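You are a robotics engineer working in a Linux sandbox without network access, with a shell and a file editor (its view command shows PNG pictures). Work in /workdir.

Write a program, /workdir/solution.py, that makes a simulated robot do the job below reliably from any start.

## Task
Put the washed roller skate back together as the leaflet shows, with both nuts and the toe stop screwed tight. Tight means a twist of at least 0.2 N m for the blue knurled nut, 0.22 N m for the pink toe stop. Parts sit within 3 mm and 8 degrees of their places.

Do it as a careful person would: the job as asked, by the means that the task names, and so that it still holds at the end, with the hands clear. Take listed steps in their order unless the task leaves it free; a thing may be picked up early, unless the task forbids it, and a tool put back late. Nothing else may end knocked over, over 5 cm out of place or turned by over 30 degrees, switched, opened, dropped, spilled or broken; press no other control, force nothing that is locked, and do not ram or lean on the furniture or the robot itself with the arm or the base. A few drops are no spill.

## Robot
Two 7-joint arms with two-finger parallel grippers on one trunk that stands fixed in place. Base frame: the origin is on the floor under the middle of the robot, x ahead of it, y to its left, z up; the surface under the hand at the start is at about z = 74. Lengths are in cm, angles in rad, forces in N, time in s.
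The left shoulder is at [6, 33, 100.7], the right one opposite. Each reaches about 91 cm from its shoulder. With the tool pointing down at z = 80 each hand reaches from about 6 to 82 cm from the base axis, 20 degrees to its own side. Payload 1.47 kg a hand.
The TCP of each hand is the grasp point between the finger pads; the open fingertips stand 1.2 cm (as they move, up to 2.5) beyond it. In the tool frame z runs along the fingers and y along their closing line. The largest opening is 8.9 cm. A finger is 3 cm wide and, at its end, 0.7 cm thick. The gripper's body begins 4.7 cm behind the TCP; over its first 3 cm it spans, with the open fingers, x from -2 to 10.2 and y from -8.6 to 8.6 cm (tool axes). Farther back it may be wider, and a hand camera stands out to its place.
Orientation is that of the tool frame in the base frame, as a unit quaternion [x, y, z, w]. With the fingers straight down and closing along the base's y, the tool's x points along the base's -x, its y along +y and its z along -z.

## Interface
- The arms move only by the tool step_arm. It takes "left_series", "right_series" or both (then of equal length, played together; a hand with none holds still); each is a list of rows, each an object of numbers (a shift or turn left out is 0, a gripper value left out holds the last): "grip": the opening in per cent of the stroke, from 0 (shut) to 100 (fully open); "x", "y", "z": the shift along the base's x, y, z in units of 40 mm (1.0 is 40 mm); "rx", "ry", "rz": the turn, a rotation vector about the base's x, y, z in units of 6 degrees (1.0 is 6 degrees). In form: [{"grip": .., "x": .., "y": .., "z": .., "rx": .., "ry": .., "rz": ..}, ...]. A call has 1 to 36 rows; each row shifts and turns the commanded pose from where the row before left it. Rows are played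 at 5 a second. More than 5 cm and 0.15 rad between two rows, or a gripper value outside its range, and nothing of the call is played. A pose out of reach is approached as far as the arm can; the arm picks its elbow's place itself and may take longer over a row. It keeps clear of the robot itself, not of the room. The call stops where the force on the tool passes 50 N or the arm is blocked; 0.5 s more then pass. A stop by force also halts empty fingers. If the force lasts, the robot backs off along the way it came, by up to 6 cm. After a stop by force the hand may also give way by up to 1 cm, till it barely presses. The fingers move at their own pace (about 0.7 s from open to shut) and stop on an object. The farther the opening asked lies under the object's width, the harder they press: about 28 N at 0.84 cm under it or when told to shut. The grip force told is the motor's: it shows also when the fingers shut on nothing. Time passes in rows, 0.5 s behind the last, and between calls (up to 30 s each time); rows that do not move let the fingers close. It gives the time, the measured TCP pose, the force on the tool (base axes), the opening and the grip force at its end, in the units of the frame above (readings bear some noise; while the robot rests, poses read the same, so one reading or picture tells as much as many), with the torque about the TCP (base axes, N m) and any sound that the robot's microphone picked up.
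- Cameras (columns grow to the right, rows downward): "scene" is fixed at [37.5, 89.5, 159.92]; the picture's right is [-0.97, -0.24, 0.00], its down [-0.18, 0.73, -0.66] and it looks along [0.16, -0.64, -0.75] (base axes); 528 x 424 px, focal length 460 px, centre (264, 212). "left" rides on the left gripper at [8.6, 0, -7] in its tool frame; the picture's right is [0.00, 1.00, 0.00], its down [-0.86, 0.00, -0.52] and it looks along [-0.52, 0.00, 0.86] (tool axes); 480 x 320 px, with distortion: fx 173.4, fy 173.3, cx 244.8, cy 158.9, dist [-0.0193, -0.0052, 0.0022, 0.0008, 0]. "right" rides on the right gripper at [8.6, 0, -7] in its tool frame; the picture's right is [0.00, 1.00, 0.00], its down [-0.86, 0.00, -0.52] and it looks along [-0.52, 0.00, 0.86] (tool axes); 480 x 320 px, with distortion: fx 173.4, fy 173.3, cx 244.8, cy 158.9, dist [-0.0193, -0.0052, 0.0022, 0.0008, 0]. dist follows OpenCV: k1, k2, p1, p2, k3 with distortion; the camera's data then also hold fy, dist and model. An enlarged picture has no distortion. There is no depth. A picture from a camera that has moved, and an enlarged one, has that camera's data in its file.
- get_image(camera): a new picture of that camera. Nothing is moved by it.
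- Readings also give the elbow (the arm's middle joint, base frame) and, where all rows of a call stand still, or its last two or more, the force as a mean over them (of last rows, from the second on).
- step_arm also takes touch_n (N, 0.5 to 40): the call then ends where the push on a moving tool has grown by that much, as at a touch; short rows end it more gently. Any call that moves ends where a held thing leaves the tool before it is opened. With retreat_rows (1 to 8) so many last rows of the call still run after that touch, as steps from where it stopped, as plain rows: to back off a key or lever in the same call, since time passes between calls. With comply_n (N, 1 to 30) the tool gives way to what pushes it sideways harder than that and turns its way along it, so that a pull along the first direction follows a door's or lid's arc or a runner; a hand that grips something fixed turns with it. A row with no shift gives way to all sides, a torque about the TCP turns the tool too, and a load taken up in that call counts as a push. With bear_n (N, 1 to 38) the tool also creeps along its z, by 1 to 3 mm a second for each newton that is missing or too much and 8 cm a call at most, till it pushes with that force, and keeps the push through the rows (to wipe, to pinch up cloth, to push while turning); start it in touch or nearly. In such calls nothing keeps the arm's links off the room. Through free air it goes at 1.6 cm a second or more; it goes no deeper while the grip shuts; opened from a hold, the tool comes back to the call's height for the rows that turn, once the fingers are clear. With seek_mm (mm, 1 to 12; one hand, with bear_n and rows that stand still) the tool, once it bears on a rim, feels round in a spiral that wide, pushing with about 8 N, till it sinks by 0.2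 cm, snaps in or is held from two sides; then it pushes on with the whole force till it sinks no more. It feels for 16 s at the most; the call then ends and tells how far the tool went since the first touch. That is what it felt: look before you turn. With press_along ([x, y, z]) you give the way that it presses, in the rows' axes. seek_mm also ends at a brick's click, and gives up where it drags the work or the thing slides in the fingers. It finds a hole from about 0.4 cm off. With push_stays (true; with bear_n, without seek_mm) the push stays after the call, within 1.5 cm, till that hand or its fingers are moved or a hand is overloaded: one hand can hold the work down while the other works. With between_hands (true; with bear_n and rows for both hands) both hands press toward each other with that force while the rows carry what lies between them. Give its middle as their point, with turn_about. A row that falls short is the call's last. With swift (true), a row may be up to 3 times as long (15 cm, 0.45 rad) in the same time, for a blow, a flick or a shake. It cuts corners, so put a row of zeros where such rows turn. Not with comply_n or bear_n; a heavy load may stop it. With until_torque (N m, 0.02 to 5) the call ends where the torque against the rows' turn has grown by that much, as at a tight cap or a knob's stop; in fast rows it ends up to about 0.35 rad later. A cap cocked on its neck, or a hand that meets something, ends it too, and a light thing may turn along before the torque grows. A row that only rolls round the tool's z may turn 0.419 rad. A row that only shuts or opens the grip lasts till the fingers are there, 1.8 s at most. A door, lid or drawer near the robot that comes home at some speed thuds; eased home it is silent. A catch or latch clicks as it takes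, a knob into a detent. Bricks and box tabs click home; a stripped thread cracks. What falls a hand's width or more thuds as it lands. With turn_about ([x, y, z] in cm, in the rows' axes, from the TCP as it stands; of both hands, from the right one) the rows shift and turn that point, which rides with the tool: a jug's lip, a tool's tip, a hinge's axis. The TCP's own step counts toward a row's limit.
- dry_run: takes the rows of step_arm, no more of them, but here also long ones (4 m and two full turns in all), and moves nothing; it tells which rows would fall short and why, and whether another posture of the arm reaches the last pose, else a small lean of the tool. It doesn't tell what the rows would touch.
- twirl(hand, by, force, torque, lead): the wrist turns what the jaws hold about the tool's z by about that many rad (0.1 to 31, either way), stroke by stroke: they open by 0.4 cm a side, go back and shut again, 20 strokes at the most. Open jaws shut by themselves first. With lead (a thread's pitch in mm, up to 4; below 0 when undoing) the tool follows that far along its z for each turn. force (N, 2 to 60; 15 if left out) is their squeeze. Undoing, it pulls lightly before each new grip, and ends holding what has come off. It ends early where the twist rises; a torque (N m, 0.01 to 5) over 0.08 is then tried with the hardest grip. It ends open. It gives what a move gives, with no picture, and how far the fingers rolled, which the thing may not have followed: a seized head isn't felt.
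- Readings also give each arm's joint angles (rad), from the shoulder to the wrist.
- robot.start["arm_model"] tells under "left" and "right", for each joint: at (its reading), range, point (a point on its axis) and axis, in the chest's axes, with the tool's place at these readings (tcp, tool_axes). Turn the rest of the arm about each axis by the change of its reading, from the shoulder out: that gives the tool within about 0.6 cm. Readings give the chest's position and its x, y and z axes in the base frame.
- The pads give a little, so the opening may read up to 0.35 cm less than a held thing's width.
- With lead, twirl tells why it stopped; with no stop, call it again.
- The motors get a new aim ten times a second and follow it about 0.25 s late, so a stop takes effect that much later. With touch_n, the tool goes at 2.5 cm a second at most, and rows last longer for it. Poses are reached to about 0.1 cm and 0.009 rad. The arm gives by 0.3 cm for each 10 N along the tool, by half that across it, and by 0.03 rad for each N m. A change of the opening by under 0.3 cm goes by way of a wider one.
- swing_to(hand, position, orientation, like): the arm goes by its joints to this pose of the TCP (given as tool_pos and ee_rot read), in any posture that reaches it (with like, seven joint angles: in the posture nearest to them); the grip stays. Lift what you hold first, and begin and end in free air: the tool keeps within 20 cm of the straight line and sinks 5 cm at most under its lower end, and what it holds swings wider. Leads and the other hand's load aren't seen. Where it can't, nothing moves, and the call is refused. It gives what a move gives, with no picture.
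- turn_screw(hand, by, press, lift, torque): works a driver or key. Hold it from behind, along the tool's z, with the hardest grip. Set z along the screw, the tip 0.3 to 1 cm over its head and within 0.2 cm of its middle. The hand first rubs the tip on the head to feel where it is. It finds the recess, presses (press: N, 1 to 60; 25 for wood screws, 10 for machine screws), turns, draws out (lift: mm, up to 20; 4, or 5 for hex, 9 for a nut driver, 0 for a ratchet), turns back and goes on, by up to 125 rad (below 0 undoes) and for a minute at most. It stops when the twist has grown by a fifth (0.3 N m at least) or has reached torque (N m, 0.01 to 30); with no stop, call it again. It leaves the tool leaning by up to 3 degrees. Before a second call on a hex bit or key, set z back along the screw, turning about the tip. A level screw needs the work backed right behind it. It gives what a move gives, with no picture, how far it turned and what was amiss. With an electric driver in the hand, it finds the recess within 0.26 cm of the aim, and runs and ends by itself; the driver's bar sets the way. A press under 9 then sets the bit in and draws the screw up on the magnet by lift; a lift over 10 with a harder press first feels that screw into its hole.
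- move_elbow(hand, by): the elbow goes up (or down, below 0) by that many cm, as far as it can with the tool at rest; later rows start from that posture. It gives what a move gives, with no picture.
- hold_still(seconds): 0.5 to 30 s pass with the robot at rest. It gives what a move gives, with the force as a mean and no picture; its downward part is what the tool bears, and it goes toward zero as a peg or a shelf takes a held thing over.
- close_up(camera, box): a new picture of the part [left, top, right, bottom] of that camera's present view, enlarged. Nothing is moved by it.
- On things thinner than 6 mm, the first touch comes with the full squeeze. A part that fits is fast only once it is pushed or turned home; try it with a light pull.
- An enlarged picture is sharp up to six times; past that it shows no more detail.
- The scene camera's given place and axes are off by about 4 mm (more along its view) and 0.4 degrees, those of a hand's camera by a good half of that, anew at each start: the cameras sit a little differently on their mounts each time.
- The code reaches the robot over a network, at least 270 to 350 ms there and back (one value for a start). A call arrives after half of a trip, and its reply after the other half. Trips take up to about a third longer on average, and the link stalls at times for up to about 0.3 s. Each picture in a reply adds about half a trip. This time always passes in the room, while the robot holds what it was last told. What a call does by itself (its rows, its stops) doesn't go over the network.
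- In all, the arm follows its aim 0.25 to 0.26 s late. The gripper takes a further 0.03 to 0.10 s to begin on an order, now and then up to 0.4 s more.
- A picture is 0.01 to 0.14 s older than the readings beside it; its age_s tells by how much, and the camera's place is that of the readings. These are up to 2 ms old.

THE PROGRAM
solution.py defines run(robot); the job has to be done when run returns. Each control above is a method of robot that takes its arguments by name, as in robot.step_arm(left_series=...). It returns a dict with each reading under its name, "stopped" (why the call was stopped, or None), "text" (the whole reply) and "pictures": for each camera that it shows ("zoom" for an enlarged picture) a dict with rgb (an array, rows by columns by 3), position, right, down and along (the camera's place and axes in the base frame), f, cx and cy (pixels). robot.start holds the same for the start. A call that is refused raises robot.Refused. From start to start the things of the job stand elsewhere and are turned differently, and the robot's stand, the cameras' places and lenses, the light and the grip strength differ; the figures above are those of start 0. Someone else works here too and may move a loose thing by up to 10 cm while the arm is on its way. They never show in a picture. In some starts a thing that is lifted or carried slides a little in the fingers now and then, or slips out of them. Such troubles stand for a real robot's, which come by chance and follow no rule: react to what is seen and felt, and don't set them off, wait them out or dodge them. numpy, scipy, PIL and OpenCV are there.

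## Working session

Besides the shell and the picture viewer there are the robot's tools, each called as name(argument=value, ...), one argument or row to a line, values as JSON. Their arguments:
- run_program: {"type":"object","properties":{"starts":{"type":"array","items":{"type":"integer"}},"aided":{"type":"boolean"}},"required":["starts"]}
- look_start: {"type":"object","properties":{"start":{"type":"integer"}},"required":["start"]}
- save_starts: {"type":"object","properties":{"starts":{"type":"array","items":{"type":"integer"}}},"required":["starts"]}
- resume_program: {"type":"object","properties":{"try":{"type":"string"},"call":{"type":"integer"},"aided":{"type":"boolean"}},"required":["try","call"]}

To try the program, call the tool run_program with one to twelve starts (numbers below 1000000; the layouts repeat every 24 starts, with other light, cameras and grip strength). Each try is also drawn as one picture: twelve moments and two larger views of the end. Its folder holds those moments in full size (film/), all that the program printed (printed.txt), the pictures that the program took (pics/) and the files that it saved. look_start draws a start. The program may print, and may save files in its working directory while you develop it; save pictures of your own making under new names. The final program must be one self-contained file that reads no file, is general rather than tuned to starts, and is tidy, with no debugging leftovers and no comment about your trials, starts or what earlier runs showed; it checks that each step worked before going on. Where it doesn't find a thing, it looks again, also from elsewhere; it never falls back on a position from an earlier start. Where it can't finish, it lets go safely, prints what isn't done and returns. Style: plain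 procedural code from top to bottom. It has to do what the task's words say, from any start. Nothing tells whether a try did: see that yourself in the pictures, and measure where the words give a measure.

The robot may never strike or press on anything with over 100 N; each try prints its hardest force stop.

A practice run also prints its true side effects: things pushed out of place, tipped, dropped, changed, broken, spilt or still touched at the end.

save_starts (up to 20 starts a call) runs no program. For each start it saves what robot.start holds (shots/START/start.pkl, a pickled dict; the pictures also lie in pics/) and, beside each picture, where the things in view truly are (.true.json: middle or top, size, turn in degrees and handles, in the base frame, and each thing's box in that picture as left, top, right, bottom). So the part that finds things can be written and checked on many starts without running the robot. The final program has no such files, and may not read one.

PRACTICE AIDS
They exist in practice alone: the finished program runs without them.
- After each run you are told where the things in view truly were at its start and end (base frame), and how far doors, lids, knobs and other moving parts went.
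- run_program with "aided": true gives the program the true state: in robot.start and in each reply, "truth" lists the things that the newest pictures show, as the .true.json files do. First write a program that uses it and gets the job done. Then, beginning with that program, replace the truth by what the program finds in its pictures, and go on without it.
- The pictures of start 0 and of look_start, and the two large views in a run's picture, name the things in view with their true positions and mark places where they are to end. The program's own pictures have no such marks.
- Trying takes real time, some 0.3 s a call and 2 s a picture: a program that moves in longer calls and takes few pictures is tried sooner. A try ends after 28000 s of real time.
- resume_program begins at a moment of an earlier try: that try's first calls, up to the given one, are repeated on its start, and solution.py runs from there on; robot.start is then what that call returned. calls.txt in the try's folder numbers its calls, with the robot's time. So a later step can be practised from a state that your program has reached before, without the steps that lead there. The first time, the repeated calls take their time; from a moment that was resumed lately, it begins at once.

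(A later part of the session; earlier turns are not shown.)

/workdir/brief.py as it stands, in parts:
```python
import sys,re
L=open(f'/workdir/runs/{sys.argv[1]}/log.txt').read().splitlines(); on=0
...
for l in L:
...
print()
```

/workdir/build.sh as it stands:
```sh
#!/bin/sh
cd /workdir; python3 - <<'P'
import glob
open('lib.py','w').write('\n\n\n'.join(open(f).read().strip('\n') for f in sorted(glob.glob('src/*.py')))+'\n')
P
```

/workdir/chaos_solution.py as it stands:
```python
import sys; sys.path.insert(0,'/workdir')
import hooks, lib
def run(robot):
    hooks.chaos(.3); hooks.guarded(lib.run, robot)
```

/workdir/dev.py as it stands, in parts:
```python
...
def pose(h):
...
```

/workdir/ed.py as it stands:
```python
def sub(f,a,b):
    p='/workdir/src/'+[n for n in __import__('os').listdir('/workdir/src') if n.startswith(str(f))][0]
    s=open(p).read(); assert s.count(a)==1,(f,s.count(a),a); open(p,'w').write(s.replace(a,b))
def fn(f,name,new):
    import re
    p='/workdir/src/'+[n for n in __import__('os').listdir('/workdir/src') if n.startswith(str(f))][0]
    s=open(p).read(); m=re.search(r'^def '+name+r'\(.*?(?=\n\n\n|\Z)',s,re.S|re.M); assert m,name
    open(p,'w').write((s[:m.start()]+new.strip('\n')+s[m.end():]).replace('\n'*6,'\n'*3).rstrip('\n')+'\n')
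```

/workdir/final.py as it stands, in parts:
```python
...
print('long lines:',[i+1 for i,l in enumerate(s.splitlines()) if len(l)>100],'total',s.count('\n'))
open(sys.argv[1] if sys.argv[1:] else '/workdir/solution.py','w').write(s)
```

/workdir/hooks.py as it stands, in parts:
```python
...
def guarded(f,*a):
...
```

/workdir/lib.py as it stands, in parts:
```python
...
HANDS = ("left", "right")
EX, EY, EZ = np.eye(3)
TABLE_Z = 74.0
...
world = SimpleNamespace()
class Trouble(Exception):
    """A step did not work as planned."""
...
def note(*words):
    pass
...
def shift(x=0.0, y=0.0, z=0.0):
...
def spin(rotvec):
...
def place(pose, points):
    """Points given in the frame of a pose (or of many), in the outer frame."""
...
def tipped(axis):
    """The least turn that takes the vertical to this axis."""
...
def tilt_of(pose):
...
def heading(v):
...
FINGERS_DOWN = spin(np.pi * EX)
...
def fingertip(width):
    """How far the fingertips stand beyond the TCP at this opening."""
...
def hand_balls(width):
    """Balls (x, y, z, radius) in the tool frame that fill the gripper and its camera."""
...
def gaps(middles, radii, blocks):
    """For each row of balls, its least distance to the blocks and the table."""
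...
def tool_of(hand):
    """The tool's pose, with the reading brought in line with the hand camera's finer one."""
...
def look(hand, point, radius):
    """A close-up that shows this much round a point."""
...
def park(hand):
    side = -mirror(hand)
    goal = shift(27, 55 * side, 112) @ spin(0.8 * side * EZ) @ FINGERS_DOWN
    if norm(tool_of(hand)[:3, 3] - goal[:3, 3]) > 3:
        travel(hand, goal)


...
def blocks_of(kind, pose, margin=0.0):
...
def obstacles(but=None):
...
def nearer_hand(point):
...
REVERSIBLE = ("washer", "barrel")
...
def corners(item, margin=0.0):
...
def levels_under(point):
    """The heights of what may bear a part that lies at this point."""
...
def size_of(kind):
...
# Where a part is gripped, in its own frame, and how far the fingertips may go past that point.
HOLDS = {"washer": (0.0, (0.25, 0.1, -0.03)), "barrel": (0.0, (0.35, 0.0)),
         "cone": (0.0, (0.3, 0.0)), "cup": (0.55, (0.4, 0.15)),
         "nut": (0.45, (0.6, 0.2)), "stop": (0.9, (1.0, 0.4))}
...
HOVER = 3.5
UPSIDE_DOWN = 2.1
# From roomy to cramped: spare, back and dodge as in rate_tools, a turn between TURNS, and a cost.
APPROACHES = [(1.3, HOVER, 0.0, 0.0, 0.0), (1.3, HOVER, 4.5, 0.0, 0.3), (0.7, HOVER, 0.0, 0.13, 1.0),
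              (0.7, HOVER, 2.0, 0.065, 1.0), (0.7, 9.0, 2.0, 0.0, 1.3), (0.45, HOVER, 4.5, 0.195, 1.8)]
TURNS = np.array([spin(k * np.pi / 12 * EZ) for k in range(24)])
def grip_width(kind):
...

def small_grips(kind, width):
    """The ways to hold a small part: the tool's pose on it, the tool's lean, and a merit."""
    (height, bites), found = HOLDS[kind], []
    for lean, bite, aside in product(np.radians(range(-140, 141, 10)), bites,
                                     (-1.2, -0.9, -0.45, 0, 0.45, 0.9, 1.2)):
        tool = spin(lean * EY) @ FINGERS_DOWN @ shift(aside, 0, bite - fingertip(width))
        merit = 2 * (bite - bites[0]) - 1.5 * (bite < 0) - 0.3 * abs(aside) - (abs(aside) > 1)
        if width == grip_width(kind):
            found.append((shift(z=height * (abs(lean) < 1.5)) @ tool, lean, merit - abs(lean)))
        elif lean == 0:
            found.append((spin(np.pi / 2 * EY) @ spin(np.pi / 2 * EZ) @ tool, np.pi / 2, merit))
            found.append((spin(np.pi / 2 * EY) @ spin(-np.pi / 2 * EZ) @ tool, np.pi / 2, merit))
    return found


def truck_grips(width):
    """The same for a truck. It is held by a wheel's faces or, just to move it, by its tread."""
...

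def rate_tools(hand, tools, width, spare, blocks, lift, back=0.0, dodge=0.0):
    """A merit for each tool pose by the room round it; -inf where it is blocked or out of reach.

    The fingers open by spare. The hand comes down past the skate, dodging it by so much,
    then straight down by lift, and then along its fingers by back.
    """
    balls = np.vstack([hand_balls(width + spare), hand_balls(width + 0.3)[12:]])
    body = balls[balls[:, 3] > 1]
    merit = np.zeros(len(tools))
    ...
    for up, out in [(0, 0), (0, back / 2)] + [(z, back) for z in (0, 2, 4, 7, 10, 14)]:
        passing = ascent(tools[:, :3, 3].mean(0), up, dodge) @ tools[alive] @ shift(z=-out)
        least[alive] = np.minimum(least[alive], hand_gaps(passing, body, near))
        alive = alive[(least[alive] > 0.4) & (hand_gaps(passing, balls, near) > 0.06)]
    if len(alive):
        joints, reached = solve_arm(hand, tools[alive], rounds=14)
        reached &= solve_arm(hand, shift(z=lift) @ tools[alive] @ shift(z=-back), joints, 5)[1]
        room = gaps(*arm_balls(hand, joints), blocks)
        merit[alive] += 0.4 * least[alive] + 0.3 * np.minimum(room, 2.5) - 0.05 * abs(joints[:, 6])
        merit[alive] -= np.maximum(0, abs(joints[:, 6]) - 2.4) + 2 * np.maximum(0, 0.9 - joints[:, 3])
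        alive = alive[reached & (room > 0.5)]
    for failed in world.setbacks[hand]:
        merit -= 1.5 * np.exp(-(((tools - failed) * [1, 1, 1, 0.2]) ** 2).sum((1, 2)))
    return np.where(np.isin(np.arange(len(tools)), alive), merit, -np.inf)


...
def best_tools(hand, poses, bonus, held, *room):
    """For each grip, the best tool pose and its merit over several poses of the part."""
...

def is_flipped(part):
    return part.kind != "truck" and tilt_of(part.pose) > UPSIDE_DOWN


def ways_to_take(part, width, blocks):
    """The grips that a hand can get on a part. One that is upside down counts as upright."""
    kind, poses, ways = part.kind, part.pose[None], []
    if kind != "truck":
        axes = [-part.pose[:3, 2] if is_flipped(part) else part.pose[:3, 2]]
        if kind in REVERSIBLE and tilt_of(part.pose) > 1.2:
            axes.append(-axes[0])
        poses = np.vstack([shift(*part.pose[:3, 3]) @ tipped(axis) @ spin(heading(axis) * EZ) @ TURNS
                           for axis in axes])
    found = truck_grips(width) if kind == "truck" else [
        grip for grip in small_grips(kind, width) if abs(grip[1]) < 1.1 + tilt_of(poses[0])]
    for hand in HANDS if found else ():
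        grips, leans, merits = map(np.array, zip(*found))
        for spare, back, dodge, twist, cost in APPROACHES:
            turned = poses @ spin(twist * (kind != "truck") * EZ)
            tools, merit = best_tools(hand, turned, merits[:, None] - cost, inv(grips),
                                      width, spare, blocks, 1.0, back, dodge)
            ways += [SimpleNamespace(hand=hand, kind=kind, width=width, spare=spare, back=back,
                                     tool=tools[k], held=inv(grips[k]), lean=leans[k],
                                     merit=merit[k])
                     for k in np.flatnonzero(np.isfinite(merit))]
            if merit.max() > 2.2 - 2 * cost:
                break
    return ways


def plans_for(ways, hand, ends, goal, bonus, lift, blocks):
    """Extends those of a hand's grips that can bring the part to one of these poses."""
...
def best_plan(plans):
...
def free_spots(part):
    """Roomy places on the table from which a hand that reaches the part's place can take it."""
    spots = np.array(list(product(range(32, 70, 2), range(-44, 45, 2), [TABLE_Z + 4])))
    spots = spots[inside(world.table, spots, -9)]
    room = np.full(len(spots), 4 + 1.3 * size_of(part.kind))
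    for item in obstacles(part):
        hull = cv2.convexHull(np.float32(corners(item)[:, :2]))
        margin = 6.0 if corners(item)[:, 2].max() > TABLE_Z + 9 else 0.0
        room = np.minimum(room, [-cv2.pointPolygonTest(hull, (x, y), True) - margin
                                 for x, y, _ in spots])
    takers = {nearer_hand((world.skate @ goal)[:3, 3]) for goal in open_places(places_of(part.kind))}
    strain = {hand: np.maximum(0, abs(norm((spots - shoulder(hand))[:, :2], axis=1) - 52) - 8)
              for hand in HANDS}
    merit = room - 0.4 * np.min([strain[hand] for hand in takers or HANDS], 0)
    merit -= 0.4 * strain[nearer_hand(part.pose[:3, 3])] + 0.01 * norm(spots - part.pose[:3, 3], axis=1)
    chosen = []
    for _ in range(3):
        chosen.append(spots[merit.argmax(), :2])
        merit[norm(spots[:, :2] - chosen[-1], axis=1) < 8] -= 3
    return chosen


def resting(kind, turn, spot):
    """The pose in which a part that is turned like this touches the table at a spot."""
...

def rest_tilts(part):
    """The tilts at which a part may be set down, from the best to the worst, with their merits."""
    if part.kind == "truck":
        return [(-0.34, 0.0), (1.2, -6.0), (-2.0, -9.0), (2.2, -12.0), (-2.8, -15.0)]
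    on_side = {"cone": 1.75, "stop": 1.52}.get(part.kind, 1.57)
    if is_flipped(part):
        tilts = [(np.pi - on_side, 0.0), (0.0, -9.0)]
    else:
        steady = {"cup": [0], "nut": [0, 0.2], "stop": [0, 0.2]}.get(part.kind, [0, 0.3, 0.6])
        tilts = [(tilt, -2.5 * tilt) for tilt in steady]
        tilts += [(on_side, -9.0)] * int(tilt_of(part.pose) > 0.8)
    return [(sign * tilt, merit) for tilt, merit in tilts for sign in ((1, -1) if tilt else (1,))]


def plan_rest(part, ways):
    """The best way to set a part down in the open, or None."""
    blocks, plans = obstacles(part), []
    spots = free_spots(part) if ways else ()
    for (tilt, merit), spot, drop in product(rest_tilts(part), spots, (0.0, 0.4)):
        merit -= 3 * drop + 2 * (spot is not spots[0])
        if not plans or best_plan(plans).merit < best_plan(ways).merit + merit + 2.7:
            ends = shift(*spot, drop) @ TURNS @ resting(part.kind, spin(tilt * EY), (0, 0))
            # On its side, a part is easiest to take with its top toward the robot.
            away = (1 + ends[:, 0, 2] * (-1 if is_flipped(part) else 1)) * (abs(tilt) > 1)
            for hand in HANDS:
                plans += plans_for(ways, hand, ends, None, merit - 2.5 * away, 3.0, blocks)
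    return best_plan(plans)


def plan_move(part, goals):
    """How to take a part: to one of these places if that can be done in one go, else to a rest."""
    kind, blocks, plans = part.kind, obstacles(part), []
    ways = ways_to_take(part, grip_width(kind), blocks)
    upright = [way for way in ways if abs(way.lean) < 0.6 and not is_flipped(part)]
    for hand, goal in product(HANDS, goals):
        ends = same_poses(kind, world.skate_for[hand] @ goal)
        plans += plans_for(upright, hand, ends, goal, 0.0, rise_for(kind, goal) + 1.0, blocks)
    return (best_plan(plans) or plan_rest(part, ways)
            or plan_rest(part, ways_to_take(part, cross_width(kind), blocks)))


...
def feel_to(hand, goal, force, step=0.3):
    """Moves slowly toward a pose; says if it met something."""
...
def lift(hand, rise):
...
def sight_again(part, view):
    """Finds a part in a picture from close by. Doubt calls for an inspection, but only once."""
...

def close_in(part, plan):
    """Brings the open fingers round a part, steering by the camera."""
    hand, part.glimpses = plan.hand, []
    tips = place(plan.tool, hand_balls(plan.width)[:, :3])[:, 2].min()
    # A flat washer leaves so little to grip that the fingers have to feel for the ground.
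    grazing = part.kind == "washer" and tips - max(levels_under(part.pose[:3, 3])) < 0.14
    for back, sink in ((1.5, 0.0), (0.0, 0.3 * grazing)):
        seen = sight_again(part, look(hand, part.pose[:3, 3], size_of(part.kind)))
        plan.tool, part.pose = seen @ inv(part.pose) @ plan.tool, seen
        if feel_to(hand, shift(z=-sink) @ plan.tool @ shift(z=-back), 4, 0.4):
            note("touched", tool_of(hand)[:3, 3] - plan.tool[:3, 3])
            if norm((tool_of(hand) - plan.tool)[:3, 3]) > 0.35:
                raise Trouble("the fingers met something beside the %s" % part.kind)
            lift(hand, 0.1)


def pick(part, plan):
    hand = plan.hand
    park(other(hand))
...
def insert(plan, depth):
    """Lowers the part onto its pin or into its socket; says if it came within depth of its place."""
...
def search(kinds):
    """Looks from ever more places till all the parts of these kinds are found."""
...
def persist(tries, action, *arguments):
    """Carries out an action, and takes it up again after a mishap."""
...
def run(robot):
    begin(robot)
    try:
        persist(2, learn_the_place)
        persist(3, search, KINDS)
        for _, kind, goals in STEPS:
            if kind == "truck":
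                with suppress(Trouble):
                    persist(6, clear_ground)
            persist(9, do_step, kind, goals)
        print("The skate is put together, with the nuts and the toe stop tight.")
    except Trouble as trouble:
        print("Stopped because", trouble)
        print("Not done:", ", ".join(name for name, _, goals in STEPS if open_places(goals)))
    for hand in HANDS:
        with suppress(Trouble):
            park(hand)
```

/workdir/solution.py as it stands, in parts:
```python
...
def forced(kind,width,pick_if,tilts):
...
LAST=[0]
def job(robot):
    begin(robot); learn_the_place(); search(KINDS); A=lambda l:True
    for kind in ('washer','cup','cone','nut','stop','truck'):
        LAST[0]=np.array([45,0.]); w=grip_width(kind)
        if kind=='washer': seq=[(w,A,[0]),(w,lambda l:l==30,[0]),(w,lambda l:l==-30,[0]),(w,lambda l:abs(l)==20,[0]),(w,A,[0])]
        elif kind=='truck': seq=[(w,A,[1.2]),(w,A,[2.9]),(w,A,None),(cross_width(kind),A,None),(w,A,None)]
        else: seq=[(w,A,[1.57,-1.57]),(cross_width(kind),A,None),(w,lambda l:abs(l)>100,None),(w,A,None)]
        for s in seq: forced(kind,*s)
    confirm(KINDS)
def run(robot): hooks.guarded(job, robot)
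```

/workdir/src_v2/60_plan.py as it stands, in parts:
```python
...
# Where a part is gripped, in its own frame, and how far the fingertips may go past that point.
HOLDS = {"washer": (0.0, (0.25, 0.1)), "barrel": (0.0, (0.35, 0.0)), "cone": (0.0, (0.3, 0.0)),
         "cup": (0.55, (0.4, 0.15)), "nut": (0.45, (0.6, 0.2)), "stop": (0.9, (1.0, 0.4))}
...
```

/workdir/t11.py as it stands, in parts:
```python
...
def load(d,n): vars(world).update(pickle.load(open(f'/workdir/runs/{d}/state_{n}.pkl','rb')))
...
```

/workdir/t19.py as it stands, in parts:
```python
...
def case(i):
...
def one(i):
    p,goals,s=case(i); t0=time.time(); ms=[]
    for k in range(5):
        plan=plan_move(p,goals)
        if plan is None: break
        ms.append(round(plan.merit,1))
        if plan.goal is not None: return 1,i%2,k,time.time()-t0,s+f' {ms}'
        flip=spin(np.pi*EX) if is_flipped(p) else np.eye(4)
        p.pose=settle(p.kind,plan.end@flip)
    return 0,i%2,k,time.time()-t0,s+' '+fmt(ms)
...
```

```bash
cd /workdir && python3 - <<'E'
import re
R=open('/workdir/runs/026_start1/replies.txt').read().split('--- ')[1:]
for i,r in enumerate(R):
    if 'passed its limit' in r or 'at its end' in r:
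      for r in R[i-1:i+1]:
        g=lambda k:(re.search(k+r': (.*)',r) or [0,''])[1]
        print(g('clock'),r[:24].split('\n')[0],g('left_tool_pos'),g('left_joint angles'),g('left_gripper_width'),re.findall('(?:stopped in|joint .{1,6} at its end).*',r))
E
python3 -c "
from t11 import *
load('019_start7',sorted(int(f.split('_')[-1][:-4]) for f in __import__('glob').glob('runs/019_start7/state_*'))[0]); print(world.arm['left']['range'].T, world.table.pose[:2,3])"
```

```text
410.7 step_arm {} [38.66, 14.09, 79.94] [0.789, 0.056, -0.271, 2.515, -3.082, -0.047, 3.096] 3.89 []
412.5 step_arm {'touch_n': 4} [38.78, 13.97, 79.74] [0.733, 0.065, -0.216, 2.512, -3.072, -0.038, 3.079] 3.89 ['joint 5, 7 at its end (1 is at the shoulder); short by 0.5 cm and 0.017 rad)']
417.1 step_arm {} [39.89, 13.03, 76.91] [0.592, 0.185, -0.07, 2.461, -3.051, 0.024, 3.063] 3.89 []
419.0 step_arm {} [40.02, 13.0, 77.3] [0.592, 0.178, -0.072, 2.456, -3.046, 0.01, 3.056] 0.0 ['stopped in row 1 (left hand): the force on the tool passed its limit at 50 N (the readings are from after the stop); the commanded pose is now the measured one']
[[-3.05 -2.02 -3.05 -0.05 -3.05 -1.66 -3.05]
 [ 3.05  2.06  3.05  3.16  3.05  3.11  3.05]] [63.  3.]
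```

```bash
cd /workdir && python3 - <<'E'
from ed import *
fn('70','close_in','''def close_in(part, plan):
    """Brings the open fingers round a part, steering by the camera."""
    hand, part.glimpses = plan.hand, []
    tips = place(plan.tool, hand_balls(plan.width)[:, :3])[:, 2].min()
    # A flat washer leaves so little to grip that the fingers have to rest on the ground.
    grazing = part.kind == "washer" and tips - max(levels_under(part.pose[:3, 3])) < 0.14
    for back, sink in ((1.5, 0.0), (0.0, 0.3 * grazing)):
        seen = sight_again(part, look(hand, part.pose[:3, 3], size_of(part.kind)))
        plan.tool, part.pose = seen @ inv(part.pose) @ plan.tool, seen
        touched = feel_to(hand, shift(z=-sink) @ plan.tool @ shift(z=-back), 4, 0.4)
        if touched:
            note("touched", tool_of(hand)[:3, 3] - plan.tool[:3, 3])
            break
    if norm((tool_of(hand) - plan.tool)[:3, 3]) > 0.38:
        raise Trouble("the fingers did not get round the %s" % part.kind)
    if touched:
        lift(hand, -0.04 if grazing else 0.1)
''')
sub('40','shift(27, 55 * side, 112) @ spin(0.8 * side * EZ)','shift(19, 62 * side, 112) @ spin(1.15 * side * EZ)')
sub('60','range(-140, 141, 10)','range(-180, 180, 10)')
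sub('60','UPSIDE_DOWN = 2.1\n','')
sub('60','''def is_flipped(part):
    return part.kind != "truck" and tilt_of(part.pose) > UPSIDE_DOWN


''','')
fn('60','ways_to_take','''def ways_to_take(part, width, blocks):
    """The grips that a hand can get on a part."""
    kind, ways = part.kind, []
    if kind == "truck":
        poses, found = part.pose[None], truck_grips(width)
    else:
        tilt, axes = tilt_of(part.pose), [part.pose[:3, 2]]
        if kind in REVERSIBLE and tilt > 1.2:
            axes.append(-axes[0])
        poses = shift(*part.pose[:3, 3]) @ np.vstack(
            [tipped(axis) @ spin(heading(axis) * EZ) @ TURNS for axis in axes])
        found = [grip for grip in small_grips(kind, width) if abs(abs(grip[1]) - tilt) < 1.1]
    for hand in HANDS if found else ():
        grips, leans, merits = map(np.array, zip(*found))
        for spare, back, dodge, twist, cost in APPROACHES:
            turned = poses @ spin(twist * (kind != "truck") * EZ)
            tools, merit = best_tools(hand, turned, merits[:, None] - cost, inv(grips),
                                      width, spare, blocks, 1.0, back, dodge)
            ways += [SimpleNamespace(hand=hand, kind=kind, width=width, spare=spare, back=back,
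                                     tool=tools[k], held=inv(grips[k]), lean=leans[k],
                                     merit=merit[k])
                     for k in np.flatnonzero(np.isfinite(merit))]
            if merit.max() > 2.2 - 2 * cost:
                break
    return ways
''')
fn('60','rest_tilts','''def rest_tilts(part):
    """The tilts at which a part may be set down, from the best to the worst, with their merits."""
    if part.kind == "truck":
        return [(-0.34, 0.0), (1.2, -6.0), (-2.0, -9.0), (2.2, -12.0), (-2.8, -15.0)]
    steady = {"cup": [0], "nut": [0, 0.2], "stop": [0, 0.2]}.get(part.kind, [0, 0.3, 0.6])
    tilts = [(tilt, -2.5 * tilt) for tilt in steady]
    tilts += [({"cone": 1.83, "stop": 1.49}.get(part.kind, 1.57), -9.0), (np.pi, -18.0)]
    return [(sign * tilt, merit) for tilt, merit in tilts if tilt < tilt_of(part.pose) + 0.8
            for sign in ((1, -1) if 0 < tilt < np.pi else (1,))]
''')
sub('60','(1 + ends[:, 0, 2] * (-1 if is_flipped(part) else 1))','(1 + ends[:, 0, 2])')
sub('60',' and not is_flipped(part)','')
sub('60','range(32, 70, 2)','range(34, 70, 2)')
sub('60','''    merit -= 0.4 * strain[nearer_hand(part.pose[:3, 3])] + 0.01 * norm(spots - part.pose[:3, 3], axis=1)
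''','''    merit -= 0.4 * strain[nearer_hand(part.pose[:3, 3])] + 0.2 * np.maximum(0, 42 - spots[:, 0])
    merit -= 0.01 * norm(spots - part.pose[:3, 3], axis=1)
''')
sub('60','''        merit[alive] += 0.4 * least[alive] + 0.3 * np.minimum(room, 2.5) - 0.05 * abs(joints[:, 6])
        merit[alive] -= np.maximum(0, abs(joints[:, 6]) - 2.4) + 2 * np.maximum(0, 0.9 - joints[:, 3])
''','''        merit[alive] += 0.4 * least[alive] + 0.3 * np.minimum(room, 2.5) - awkwardness(joints)
''')
sub('60','def rate_tools(','''def awkwardness(joints):
    """A cost for a stretched elbow, a straight wrist and a hand that is rolled far round."""
    elbow, wrist, roll = joints[:, 3], joints[:, 5], abs(joints[:, 6])
    return (2 * np.maximum(0, 0.9 - elbow) + np.clip(3 * (0.35 - wrist), 0, 1)
            + 0.05 * roll + np.maximum(0, roll - 2.4))


def rate_tools(''')
E
./build.sh; grep -n "is_flipped" lib.py; sed -i '/flip=spin/d; s/plan.end@flip/plan.end/' t19.py
cat > /tmp/g.py <<'E'
import sys; sys.path.insert(0,'/workdir')
from t19 import *
print(*[i for i in range(260) if ' tilt 3.1' in (s:=case(i)[2]) and 'truck' not in s])
E
export OMP_NUM_THREADS=1; timeout 500 python3 t19.py $(python3 /tmp/g.py)
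python3 - <<'E'
s=open('/workdir/solution.py').read()
a=s.index("    for kind in ('washer'"); b=s.index("        for s in seq")
s=s[:a]+'''    for kind in ('washer','cone','cup','nut','stop','truck'):
        LAST[0]=np.array([45,0.]); w=grip_width(kind); t=1.83 if kind=='cone' else 1.55
        if kind=='washer': seq=[(w,A,[0])]+[(w,lambda l:l==30,[0]),(w,lambda l:l==-30,[0]),(w,lambda l:abs(l)==20,[0])]*2+[(w,A,[0])]
        elif kind=='truck': seq=[(w,A,None),(w,A,[1.2,-2]),(w,A,[2.5,-2.8]),(w,A,None),(w,A,None)]
        else: seq=[(w,A,[t,-t]),(w,A,[np.pi]),(w,A,None),(w,A,None)]
'''+s[b:]
open('/workdir/solution.py','w').write(s)
E
```

```text
(no output)
```

run_program(
  starts=[1,9],
  aided=true,
)

```text
start 1: the program ran to its end; ended at 1463 s after 736 calls; force stops 0; side effects: none; picture: runs/027_start1/film.png
truly, at the start (base frame, cm): brass washer middle [43.4, 0.0, 76.0], turned -90.0 degrees; brass washer middle [43.3, -6.2, 76.0], turned -90.0 degrees; brass washer middle [43.3, -12.4, 76.0], turned -90.0 degrees; brass washer middle [43.3, -18.6, 76.0], turned -90.0 degrees; brass washer middle [50.9, 0.0, 76.0], turned -90.0 degrees; pivot cup middle [77.7, -0.5, 74.9], turned 83.0 degrees; yellow barrel cushion middle [71.7, -2.2, 74.6], turned -152.0 degrees; red cone cushion middle [51.6, -7.8, 75.5], turned 100.0 degrees; wheeled truck middle [57.5, 58.0, 76.6], turned 10.0 degrees; pivot cup middle [49.6, 23.6, 74.9], turned 60.0 degrees; yellow barrel cushion middle [57.9, -30.1, 74.6], turned -51.0 degrees; red cone cushion middle [73.6, 13.4, 74.5], turned -64.0 degrees; wheeled truck middle [46.0, 39.8, 77.6], turned -129.0 degrees; blue knurled nut middle [73.3, -14.1, 74.9], turned 8.0 degrees; blue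 knurled nut middle [51.1, -24.4, 75.2], turned 0.0 degrees; pink toe stop middle [41.6, -38.5, 75.4], turned 180.0 degrees
truly, at the end (base frame, cm): brass washer middle [63.9, 40.3, 74.2], turned -67.0 degrees; brass washer middle [43.3, -6.2, 76.0], turned -90.0 degrees; brass washer middle [43.3, -12.4, 76.0], turned -90.0 degrees; brass washer middle [43.3, -18.6, 76.0], turned -90.0 degrees; brass washer middle [50.9, 0.0, 76.0], turned -90.0 degrees; pivot cup middle [77.7, -0.5, 74.9], turned 83.0 degrees; yellow barrel cushion middle [71.7, -2.2, 74.6], turned -152.0 degrees; red cone cushion middle [42.1, 8.0, 74.5], turned 98.0 degrees; wheeled truck middle [57.5, 58.0, 76.6], turned 10.0 degrees; pivot cup middle [63.0, 36.8, 74.9], turned -145.0 degrees; yellow barrel cushion middle [57.9, -30.1, 74.6], turned -51.0 degrees; red cone cushion middle [73.6, 13.4, 74.5], turned -64.0 degrees; wheeled truck middle [53.9, 34.4, 76.8], turned -134.0 degrees; blue knurled nut middle [66.0, 34.3, 74.9], turned 121.0 degrees; blue knurled nut middle [44.4, 6.0, 74.9], turned -153.0 degrees; pink toe stop middle [40.1, 18.0, 75.4], turned 168.0 degrees

start 9: the program ran to its end; ended at 1400 s after 726 calls; force stops 0; side effects: none; picture: runs/027_start9/film.png
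truly, at the start (base frame, cm): brass washer middle [53.5, -8.7, 76.0], turned -90.0 degrees; brass washer middle [53.5, -14.9, 76.0], turned -90.0 degrees; brass washer middle [53.5, -21.1, 76.0], turned -90.0 degrees; brass washer middle [53.5, -27.3, 76.0], turned -90.0 degrees; brass washer middle [61.0, -8.7, 76.0], turned -90.0 degrees; pivot cup middle [49.3, 8.8, 74.9], turned 35.0 degrees; yellow barrel cushion middle [41.1, 17.4, 74.6], turned 167.0 degrees; red cone cushion middle [43.5, -4.9, 74.5], turned -119.0 degrees; wheeled truck middle [68.4, 24.8, 76.8], turned -59.0 degrees; yellow barrel cushion middle [33.6, -8.9, 74.6], turned 55.0 degrees; red cone cushion middle [48.3, 1.2, 74.5], turned -77.0 degrees; wheeled truck middle [55.9, 40.4, 77.6], turned -62.0 degrees; blue knurled nut middle [60.3, -0.5, 74.9], turned -144.0 degrees; blue knurled nut middle [67.6, -34.7, 74.9], turned 15.0 degrees; pink toe stop middle [67.6, 1.2, 75.4], turned -56.0 degrees; truck rest middle [51.5, 45.3, 75.6], turned -83.0 degrees
truly, at the end (base frame, cm): brass washer middle [39.9, -15.8, 74.2], turned -86.0 degrees; brass washer middle [53.5, -14.9, 76.0], turned -90.0 degrees; brass washer middle [53.5, -21.1, 76.0], turned -90.0 degrees; brass washer middle [53.5, -27.3, 76.0], turned -90.0 degrees; brass washer middle [61.0, -8.7, 76.0], turned -90.0 degrees; pivot cup middle [43.9, -12.0, 74.9], turned 61.0 degrees; yellow barrel cushion middle [41.1, 17.4, 74.6], turned 167.0 degrees; red cone cushion middle [43.5, -4.9, 74.5], turned -119.0 degrees; wheeled truck middle [66.5, 34.2, 76.6], turned 178.0 degrees; yellow barrel cushion middle [33.6, -8.9, 74.6], turned 55.0 degrees; red cone cushion middle [40.1, 3.9, 74.5], turned -45.0 degrees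; wheeled truck middle [55.9, 40.4, 77.6], turned -62.0 degrees; blue knurled nut middle [41.9, 9.9, 74.9], turned -91.0 degrees; blue knurled nut middle [67.6, -34.7, 74.9], turned 15.0 degrees; pink toe stop middle [36.1, -2.0, 75.4], turned -27.0 degrees; parts board middle [61.0, -18.0, 75.1], turned -90.0 degrees
```

```bash
cd /workdir; for s in 1 9; do python3 brief.py 027_start$s | sed 's/ id-ba([^)]*)//g; s/ h0\.[6-9][0-9]//g; s/ w[0-9.]* / /' | cut -c1-170; done
```

```text
331 #97 washer t0 l lean0 m5.19 ->t0 g2.57 in(-.05,-.01,.07|2d 0.88) put-.01 id-wa(t0 0.82)
394 #104 washer t0 l lean30 m1.51 ->t0 touch-.05 g0.00 TROUBLE the fingers missed the washer id-wa(t0 0.76)
425 #110 washer t0 l lean-30 m1.36 ->t0 touch-.04 g2.53 in(-.03,-.05,.18|2d 0.80) put.21 id-wa(t0 0.76)
459 #117 washer t0 l lean20 m1.62 ->t0 touch-.09 g2.48 in(-.02,-.04,.08|1d 0.84) put.13 id-wa(t0 0.81)
494 #124 washer t0 l lean30 m1.45 ->t0 touch-.06 g0.01 TROUBLE the fingers missed the washer id-wa(t0 0.75)
523 #130 washer t0 l lean-30 m1.28 ->t0 touch-.03 g2.48 in(.03,.02,.09|2d 0.85) put.13 id-wa(t0 0.82)
560 #137 washer t0 l lean20 m1.47 ->t0 touch-.09 g2.49 in(.29,.01,-.08|0d 0.88) put.14 id-wa(t0 0.81)
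599 #144 washer t0 l lean0 m4.94 ->t0 touch-.04 g2.60 in(.20,-.00,-.01|0d 0.93) put.08 NOPLAN cone 2.48 1.83 -1.83 NOPLAN cone 2.48 3.14
627 #148 cone t0 l lean0 m5.50 ->t0 g2.35 in(-.11,-.05,.00|1d 0.84) put.09 id-co(t0 0.84)
678 #155 cone t0 r lean0 m5.49 ->t0 g2.50 in(-.13,.02,.13|0d 0.92) put.03
723 #159 cup t0 l lean30 m2.14 ->t89 g1.42 in(-.37,-.00,.34|0d 0.76) put.19 id-wa(t0 0.80) id-cu(t89 0.69) NOPLAN cup 1.38 3.14
787 #168 cup t89 l lean40 m1.81 ->t0 g1.40 in(.14,-.03,-.04|3d 0.67) put-.13 id-cu(t0 0.91)
831 #175 cup t0 l lean0 m5.33 ->t0 g1.38 in(-.08,-.01,.12|1d 0.89) put-.01
861 #179 nut t90 r lean50 m4.28 ->t89 g2.50 in(-.16,.02,.15|1d 0.85) TROUBLE the arm stopped in row 20 (right hand): the held thing left the tool; the commanded pose is n
937 #190 nut t0 r lean0 m5.49 ->t0 g2.46 in(-.05,.02,.03|1d 0.86) put.02 id-nu(t0 0.82)
1014 #197 nut t0 l lean0 m5.37 ->t0 g2.39 in(-.06,-.01,.04|1d 0.82) put.02
1051 #201 stop t0 r lean40 m4.33 ->t89 h0.59 TROUBLE the stop is not seen where it was id-st(t0 0.80) NOPLAN stop 3.72 3.14
1091 #206 stop t0 r lean0 m5.41 ->t0 g3.64 in(-.13,.01,.18|1d 0.86) put-.11 id-st(t0 0.88)
1160 #213 stop t0 r lean0 m5.49 ->t0 g3.60 TROUBLE the stop is not between the fingers
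1203 #216 truck t19 l lean0 m6.41 ->t19 g3.00 in(.03,-.02,.01|3d 0.62) put.58 id-cu(t0 0.93) id-tr(t17 0.70)
1263 #225 truck t17 l lean25 m5.47 ->t69 h0.53 g3.00 in(.00,-.01,-.02|2d 0.61) put1.6 id-tr(t57 0.59) id-cu(t0 0.93)
1310 #234 truck t57 l lean100 m-0.32 ->t160 h0.44 TROUBLE the truck is not seen where it was id-tr(t100 0.55)
1339 #238 truck t100 l lean60 m-0.87 ->t69 h0.58 g2.96 in(-.00,-.02,.11|0d 0.59) put1.31 id-tr(t56 0.63)
1383 #245 truck t56 l lean0 m5.66 ->t19 g2.99 in(.05,-.00,-.02|2d 0.70) put.47 id-nu(t0 0.89) id-tr(t16 0.69) id-st(t0 0.85)

308 #94 washer t0 r lean0 m5.20 ->t0 g2.55 in(.06,-.00,-.02|1d 0.90) put.00 id-wa(t0 0.83)
371 #101 washer t0 r lean30 m1.53 ->t0 g0.01 TROUBLE the fingers missed the washer id-wa(t0 0.82)
427 #107 washer t0 l lean-30 m1.37 ->t0 touch-.12 g0.02 TROUBLE the fingers missed the washer id-wa(t0 0.82)
464 #113 washer t0 l lean20 m1.69 ->t0 g2.48 TROUBLE the washer is not between the fingers id-wa(t0 0.84)
491 #119 washer t0 l lean30 m1.49 ->t0 touch-.08 g2.49 TROUBLE the washer is not between the fingers id-wa(t0 0.83)
523 #125 washer t0 l lean-30 m1.37 ->t0 touch-.06 g2.48 TROUBLE the washer is not between the fingers id-wa(t0 0.84)
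559 #131 washer t0 l lean20 m1.70 ->t0 touch-.13 g2.48 TROUBLE the washer is not between the fingers id-wa(t0 0.78)
590 #137 washer t0 l lean0 m5.15 ->t0 touch-.09 g2.56 in(.05,.03,.09|1d 0.91) put.06 NOPLAN cone 2.48 1.83 -1.83 NOPLAN cone 2.48 3.14
617 #141 cone t0 l lean10 m5.07 ->t0 g2.39 in(-.23,.03,.20|0d 0.84) put.04 id-co(t0 0.83)
659 #148 cone t0 l lean0 m5.40 ->t0 g2.37 in(-.12,.02,.11|0d 0.93) put-.02
689 #152 cup t0 l lean30 m1.29 ->t89 g1.41 in(-.32,.04,.30|0d 0.81) put.21 id-wa(t0 0.77) id-cu(t91 0.75) NOPLAN cup 1.38 3.14
745 #161 cup t91 l lean40 m2.23 ->t0 g1.33 in(.03,.02,.02|1d 0.78) put-.16 id-cu(t0 0.94)
820 #168 cup t0 r lean0 m5.50 ->t0 g1.37 in(-.11,.00,.11|1d 0.87) put.02
858 #172 nut t0 r lean-50 m2.83 ->t89 g2.48 in(.01,.00,.02|1d 0.92) put-.09 id-co(t0 0.85) id-nu(t89 0.78) NOPLAN nut 2.48 3.14
917 #181 nut t89 r lean30 m3.31 ->t11 g2.49 in(.05,.00,.04|2d 0.90) put.01 id-nu(t0 0.87)
980 #188 nut t0 l lean0 m5.45 ->t0 g2.49 in(-.03,.03,.05|1d 0.87) put.04
1021 #192 stop t0 r lean-50 m1.74 ->t89 g3.76 in(.04,.00,.02|2d 0.85) put-.05 id-st(t84 0.76)
1080 #199 stop t84 l lean120 m-1.65 ->t180 h0.38 TROUBLE the stop is not seen where it was id-st(t85 0.76)
1130 #204 stop t85 r lean30 m4.46 ->t0 g3.63 in(-.08,-.03,.14|1d 0.83) put-.04 id-st(t0 0.83)
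1176 #211 stop t0 l lean0 m5.40 ->t0 g3.72 in(-.17,.03,.21|0d 0.79) put-.16
1224 #215 truck t15 l lean0 m6.34 ->t19 g3.02 in(-.00,.03,-.02|4d 0.66) put.69 id-tr(t20 0.70) NOPLAN truck 2.92 1.20 -2 NOPLAN truck 2.92 2.50 -2.80
1274 #222 truck t20 l lean0 m6.44 ->t19 g3.00 in(-.02,.04,.05|2d 0.66) put.04 id-tr(t20 0.69)
1310 #229 truck t20 l lean0 m6.44 ->t19 g3.00 in(.01,.05,.05|2d 0.68) put.17 id-tr(t20 0.71) id-nu(t0 0.89) id-st(t0 0.90) id-cu(t0 0.92)
```

```bash
cd /workdir && python3 - <<'E'
from ed import *
fn('60','plan_rest','''def rest_poses(kind, tilt, spot, blocks):
    """The poses in which a part may be set down at a spot, and a merit for each."""
    poses = shift(*spot) @ TURNS @ resting(kind, spin(tilt * EY), (0, 0))
    rim = place(poses, np.vstack([corners(item) for item in blocks_of(kind, np.eye(4))]))
    rim[..., 2] = TABLE_Z + 0.5
    # On its side, a part is easiest to take with its top toward the robot.
    away = (1 + poses[:, 0, 2]) * (abs(tilt) > 1)
    return poses, -2.5 * away - 4 * (gaps(rim, 0, blocks) < 0.45)


def plan_rest(part, ways):
    """The best way to set a part down in the open, or None."""
    blocks, plans = obstacles(part), []
    spots = free_spots(part) if ways else ()
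    for (tilt, merit), spot, drop in product(rest_tilts(part), spots, (0.0, 0.4)):
        merit -= 3 * drop + 2 * (spot is not spots[0])
        if not plans or best_plan(plans).merit < best_plan(ways).merit + merit + 2.7:
            ends, bonus = rest_poses(part.kind, tilt, spot, blocks)
            for hand in HANDS:
                plans += plans_for(ways, hand, shift(z=drop) @ ends, None, merit + bonus, 3, blocks)
    return best_plan(plans)
''')
E
./build.sh; cp solution.py forced_solution.py; python3 - <<'E'
s=open('/workdir/solution.py').read()
a=s.index("def job")
s=s[:a]+'''def job(robot):
    import pickle
    vars(world).update(pickle.load(open('/workdir/runs/027_start9/data.pkl','rb'))['world']); world.robot=robot; world.reading.update(robot.start)
    sg,g0=lib.small_grips,lib.set_grip; A=lambda l:True; LAST[0]=np.array([40,-16.])
    for aside,soft in ((1.2,1),(1.38,0),(1.38,1),(1.5,0),(1.5,1)):
        for lean in (30,-30,20):
            note('SEARCH','variant',aside,soft,lean); l=np.radians(lean); world.setbacks={h:[] for h in HANDS}
            bite=(0.125-(1.5-aside)*abs(np.sin(l)))/np.cos(l)
            lib.small_grips=lambda k,w:[(spin(l*EY)@FINGERS_DOWN@shift(s*aside,0,bite-fingertip(w)),l,0.) for s in (1,-1)]
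            lib.set_grip=lambda h,w:g0(h,2.25 if soft and w==0 else w)
            forced('washer',2.56,A,[0])
    lib.small_grips,lib.set_grip=sg,g0; LAST[0]=np.array([40,4.])
    for t in ([1.5,-1.5],None,None,None): forced('cone',2.48,A,t)
def run(robot): hooks.guarded(job, robot)
'''
open('/workdir/solution.py','w').write(s)
E
tail -2 runs/027_start9/calls.txt | cut -c1-80
```

```text
725 1398.9 s close_up
726 1400.0 s get_image
```

resume_program(
  try="027_start9",
  call=725,
  aided=true,
)

```text
start 9: the program ran to its end; ended at 2331 s after 490 calls; force stops 0; side effects: none; picture: runs/028_start9/film.png
truly, at the start (base frame, cm): brass washer middle [53.5, -8.7, 76.0], turned -90.0 degrees; brass washer middle [53.5, -14.9, 76.0], turned -90.0 degrees; brass washer middle [53.5, -21.1, 76.0], turned -90.0 degrees; brass washer middle [53.5, -27.3, 76.0], turned -90.0 degrees; brass washer middle [61.0, -8.7, 76.0], turned -90.0 degrees; pivot cup middle [49.3, 8.8, 74.9], turned 35.0 degrees; yellow barrel cushion middle [41.1, 17.4, 74.6], turned 167.0 degrees; red cone cushion middle [43.5, -4.9, 74.5], turned -119.0 degrees; wheeled truck middle [68.4, 24.8, 76.8], turned -59.0 degrees; yellow barrel cushion middle [33.6, -8.9, 74.6], turned 55.0 degrees; red cone cushion middle [48.3, 1.2, 74.5], turned -77.0 degrees; wheeled truck middle [55.9, 40.4, 77.6], turned -62.0 degrees; blue knurled nut middle [60.3, -0.5, 74.9], turned -144.0 degrees; blue knurled nut middle [67.6, -34.7, 74.9], turned 15.0 degrees; pink toe stop middle [67.6, 1.2, 75.4], turned -56.0 degrees; truck rest middle [51.5, 45.3, 75.6], turned -83.0 degrees
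truly, at the end (base frame, cm): brass washer middle [38.0, -18.0, 74.2], turned 11.0 degrees; brass washer middle [53.5, -14.9, 76.0], turned -90.0 degrees; brass washer middle [53.5, -21.1, 76.0], turned -90.0 degrees; brass washer middle [53.5, -27.3, 76.0], turned -90.0 degrees; brass washer middle [61.0, -8.7, 76.0], turned -90.0 degrees; pivot cup middle [43.9, -12.0, 74.9], turned 61.0 degrees; yellow barrel cushion middle [41.1, 17.4, 74.6], turned 167.0 degrees; red cone cushion middle [43.5, -5.1, 74.5], turned -119.0 degrees; wheeled truck middle [66.5, 34.2, 76.6], turned 178.0 degrees; yellow barrel cushion middle [33.6, -8.9, 74.6], turned 55.0 degrees; red cone cushion middle [41.9, 1.9, 74.5], turned -164.0 degrees; wheeled truck middle [55.9, 40.4, 77.6], turned -62.0 degrees; blue knurled nut middle [41.9, 9.9, 74.9], turned -91.0 degrees; blue knurled nut middle [67.6, -34.7, 74.9], turned 15.0 degrees; pink toe stop middle [36.1, -2.0, 75.4], turned -27.0 degrees; parts board middle [61.0, -18.0, 75.1], turned -90.0 degrees
```

```bash
cd /workdir; d=$(ls -t runs | head -1); python3 brief.py $d | sed 's/ id-[bw]a([^)]*)//g; s/ h0\.[6-9][0-9]//g; s/ w[0-9.]* / /' | cut -c1-150
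```

```text
1399 #-1 washer t0 r lean30 m5.45 ->t0 touch-.10 g2.48 in(.10,-.01,-.03|2d 0.84) put.04 SEARCH variant 1.20 1 -30
1439 #6 washer t0 l lean-30 m5.31 ->t0 g2.58 TROUBLE the washer is not between the fingers SEARCH variant 1.20 1 20
1491 #12 washer t0 l lean20 m5.49 ->t0 touch-.11 g2.57 TROUBLE the washer is not between the fingers SEARCH variant 1.38 0 30
1547 #18 washer t0 r lean30 m5.44 ->t0 touch-.13 g2.47 in(.07,.00,.02|2d 0.85) put.10 SEARCH variant 1.38 0 -30
1584 #25 washer t0 l lean-30 m5.31 ->t0 touch-.06 g2.51 in(.05,.07,.22|1d 0.85) put.09 SEARCH variant 1.38 0 20
1629 #32 washer t0 l lean20 m5.49 ->t0 touch-.08 g2.61 in(.13,.03,.01|1d 0.89) put.06 SEARCH variant 1.38 1 30
1677 #39 washer t0 r lean30 m5.47 ->t0 touch-.14 g2.54 in(.01,.02,.02|2d 0.86) put.02 SEARCH variant 1.38 1 -30
1719 #46 washer t0 l lean-30 m5.32 ->t0 touch-.09 g2.57 TROUBLE the washer is not between the fingers SEARCH variant 1.38 1 20
1780 #52 washer t0 l lean20 m5.50 ->t0 g2.49 in(.11,.04,.00|1d 0.84) TROUBLE the arm stopped in row 17 (left hand): the held thing left the tool; the 
1846 #61 washer t39 l lean30 m5.40 ->t0 g2.47 in(.19,.01,-.11|1d 0.87) put-.02 SEARCH variant 1.50 0 -30
1909 #68 washer t0 l lean-30 m5.31 ->t0 touch-.07 g2.56 in(-.08,.05,.05|1d 0.87) put.07 SEARCH variant 1.50 0 20
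1969 #75 washer t0 l lean20 m5.49 ->t0 touch-.10 g2.50 in(.06,.04,.01|1d 0.87) put.05 SEARCH variant 1.50 1 30
2013 #82 washer t0 r lean30 m5.46 ->t0 touch-.09 g2.59 in(.09,.00,-.01|2d 0.86) put.09 SEARCH variant 1.50 1 -30
2062 #89 washer t0 l lean-30 m5.32 ->t0 touch-.11 g2.53 in(.02,.05,.02|0d 0.90) put.12 SEARCH variant 1.50 1 20
2115 #96 washer t0 l lean20 m5.50 ->t0 touch-.09 g2.46 in(.06,.03,.02|1d 0.85) put.05
2141 #100 cone t0 r lean-50 m1.96 ->t86 g2.00 in(.16,.00,.43|2d 0.76) put3.06 id-co(t0 0.00) id-co(t0 0.92)
2214 #109 cone t0 l lean0 m5.30 ->t0 g2.50 in(-.13,.05,.10|0d 0.91) put.04 id-co(t0 0.85)
2248 #116 cone t0 l lean0 m5.49 ->t0 g2.46 in(-.16,.03,.13|0d 0.94) put-.05 id-co(t0 0.86)
2285 #123 cone t0 r lean0 m5.50 ->t0 g2.41 in(-.13,-.00,.11|0d 0.93) put.06
```

```bash
cd /workdir && python3 - <<'E'
from ed import *
sub('60','(0.25, 0.1, -0.03)','(0.25, 0.1)')
sub('60','"cone": (0.0, (0.3, 0.0))','"cone": (0.0, (0.3, 0.15, 0.0))')
fn('60','small_grips','''def small_grips(kind, width):
    """The ways to hold a small part: the tool's pose on it, the tool's lean, and a merit."""
    (height, bites), found = HOLDS[kind], []
    # A leaning hand gets at a flat washer only with the very corners of its fingers.
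    asides = [0, -0.45, 0.45, -0.9, 0.9, -1.2, 1.2] + [-1.46, 1.46] * (kind == "washer")
    for lean, bite, aside in product(np.radians(range(-180, 180, 10)), bites, asides):
        tool = spin(lean * EY) @ FINGERS_DOWN @ shift(aside, 0, bite - fingertip(width))
        merit = 2 * (bite - bites[0]) - 0.7 * (bite == 0) - 0.3 * abs(aside) - (abs(aside) > 1)
        if width == grip_width(kind):
            found.append((shift(z=height * (abs(lean) < 1.5)) @ tool, lean, merit - abs(lean)))
        elif lean == 0:
            found += [(spin(np.pi / 2 * EY) @ spin(quarter * EZ) @ tool, np.pi / 2, merit)
                      for quarter in (-np.pi / 2, np.pi / 2)]
    return found
''')
sub('90','persist(9, do_step','persist(14, do_step')
E
./build.sh; cp chaos_solution.py solution.py
export OMP_NUM_THREADS=1; timeout 300 python3 t19.py 47 48 61 71 78 89 172 9 12 13
```

```text
47 018_start12 washer n2 tilt 0.0 at [ 58.4 -10.1  74.2] local [14.9  0.3]  1s
48 018_start14 washer n1 tilt 0.0 at [63.  21.1 75.2] local [-1.2  5. ]  1s
61 018_start4 washer n13 tilt 0.0 at [ 62.4 -11.9  74.2] local [11.8  4.4]  1s
71 019_start7 washer n0 tilt 0.0 at [69.8  1.9 74.2] local [3.  6.8]  0s
78 019_start18 washer n12 tilt 0.0 at [79.6 26.4 74.2] local [-1.6 21.6]  0s
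172 018_start3 washer n2 tilt 0.0 at [80.  32.6 74.2] local [-7.8 22. ]  0s
ok far/near ['1/4', '3/6'] moves [3 1] time 0.8 2.3478007316589355
```

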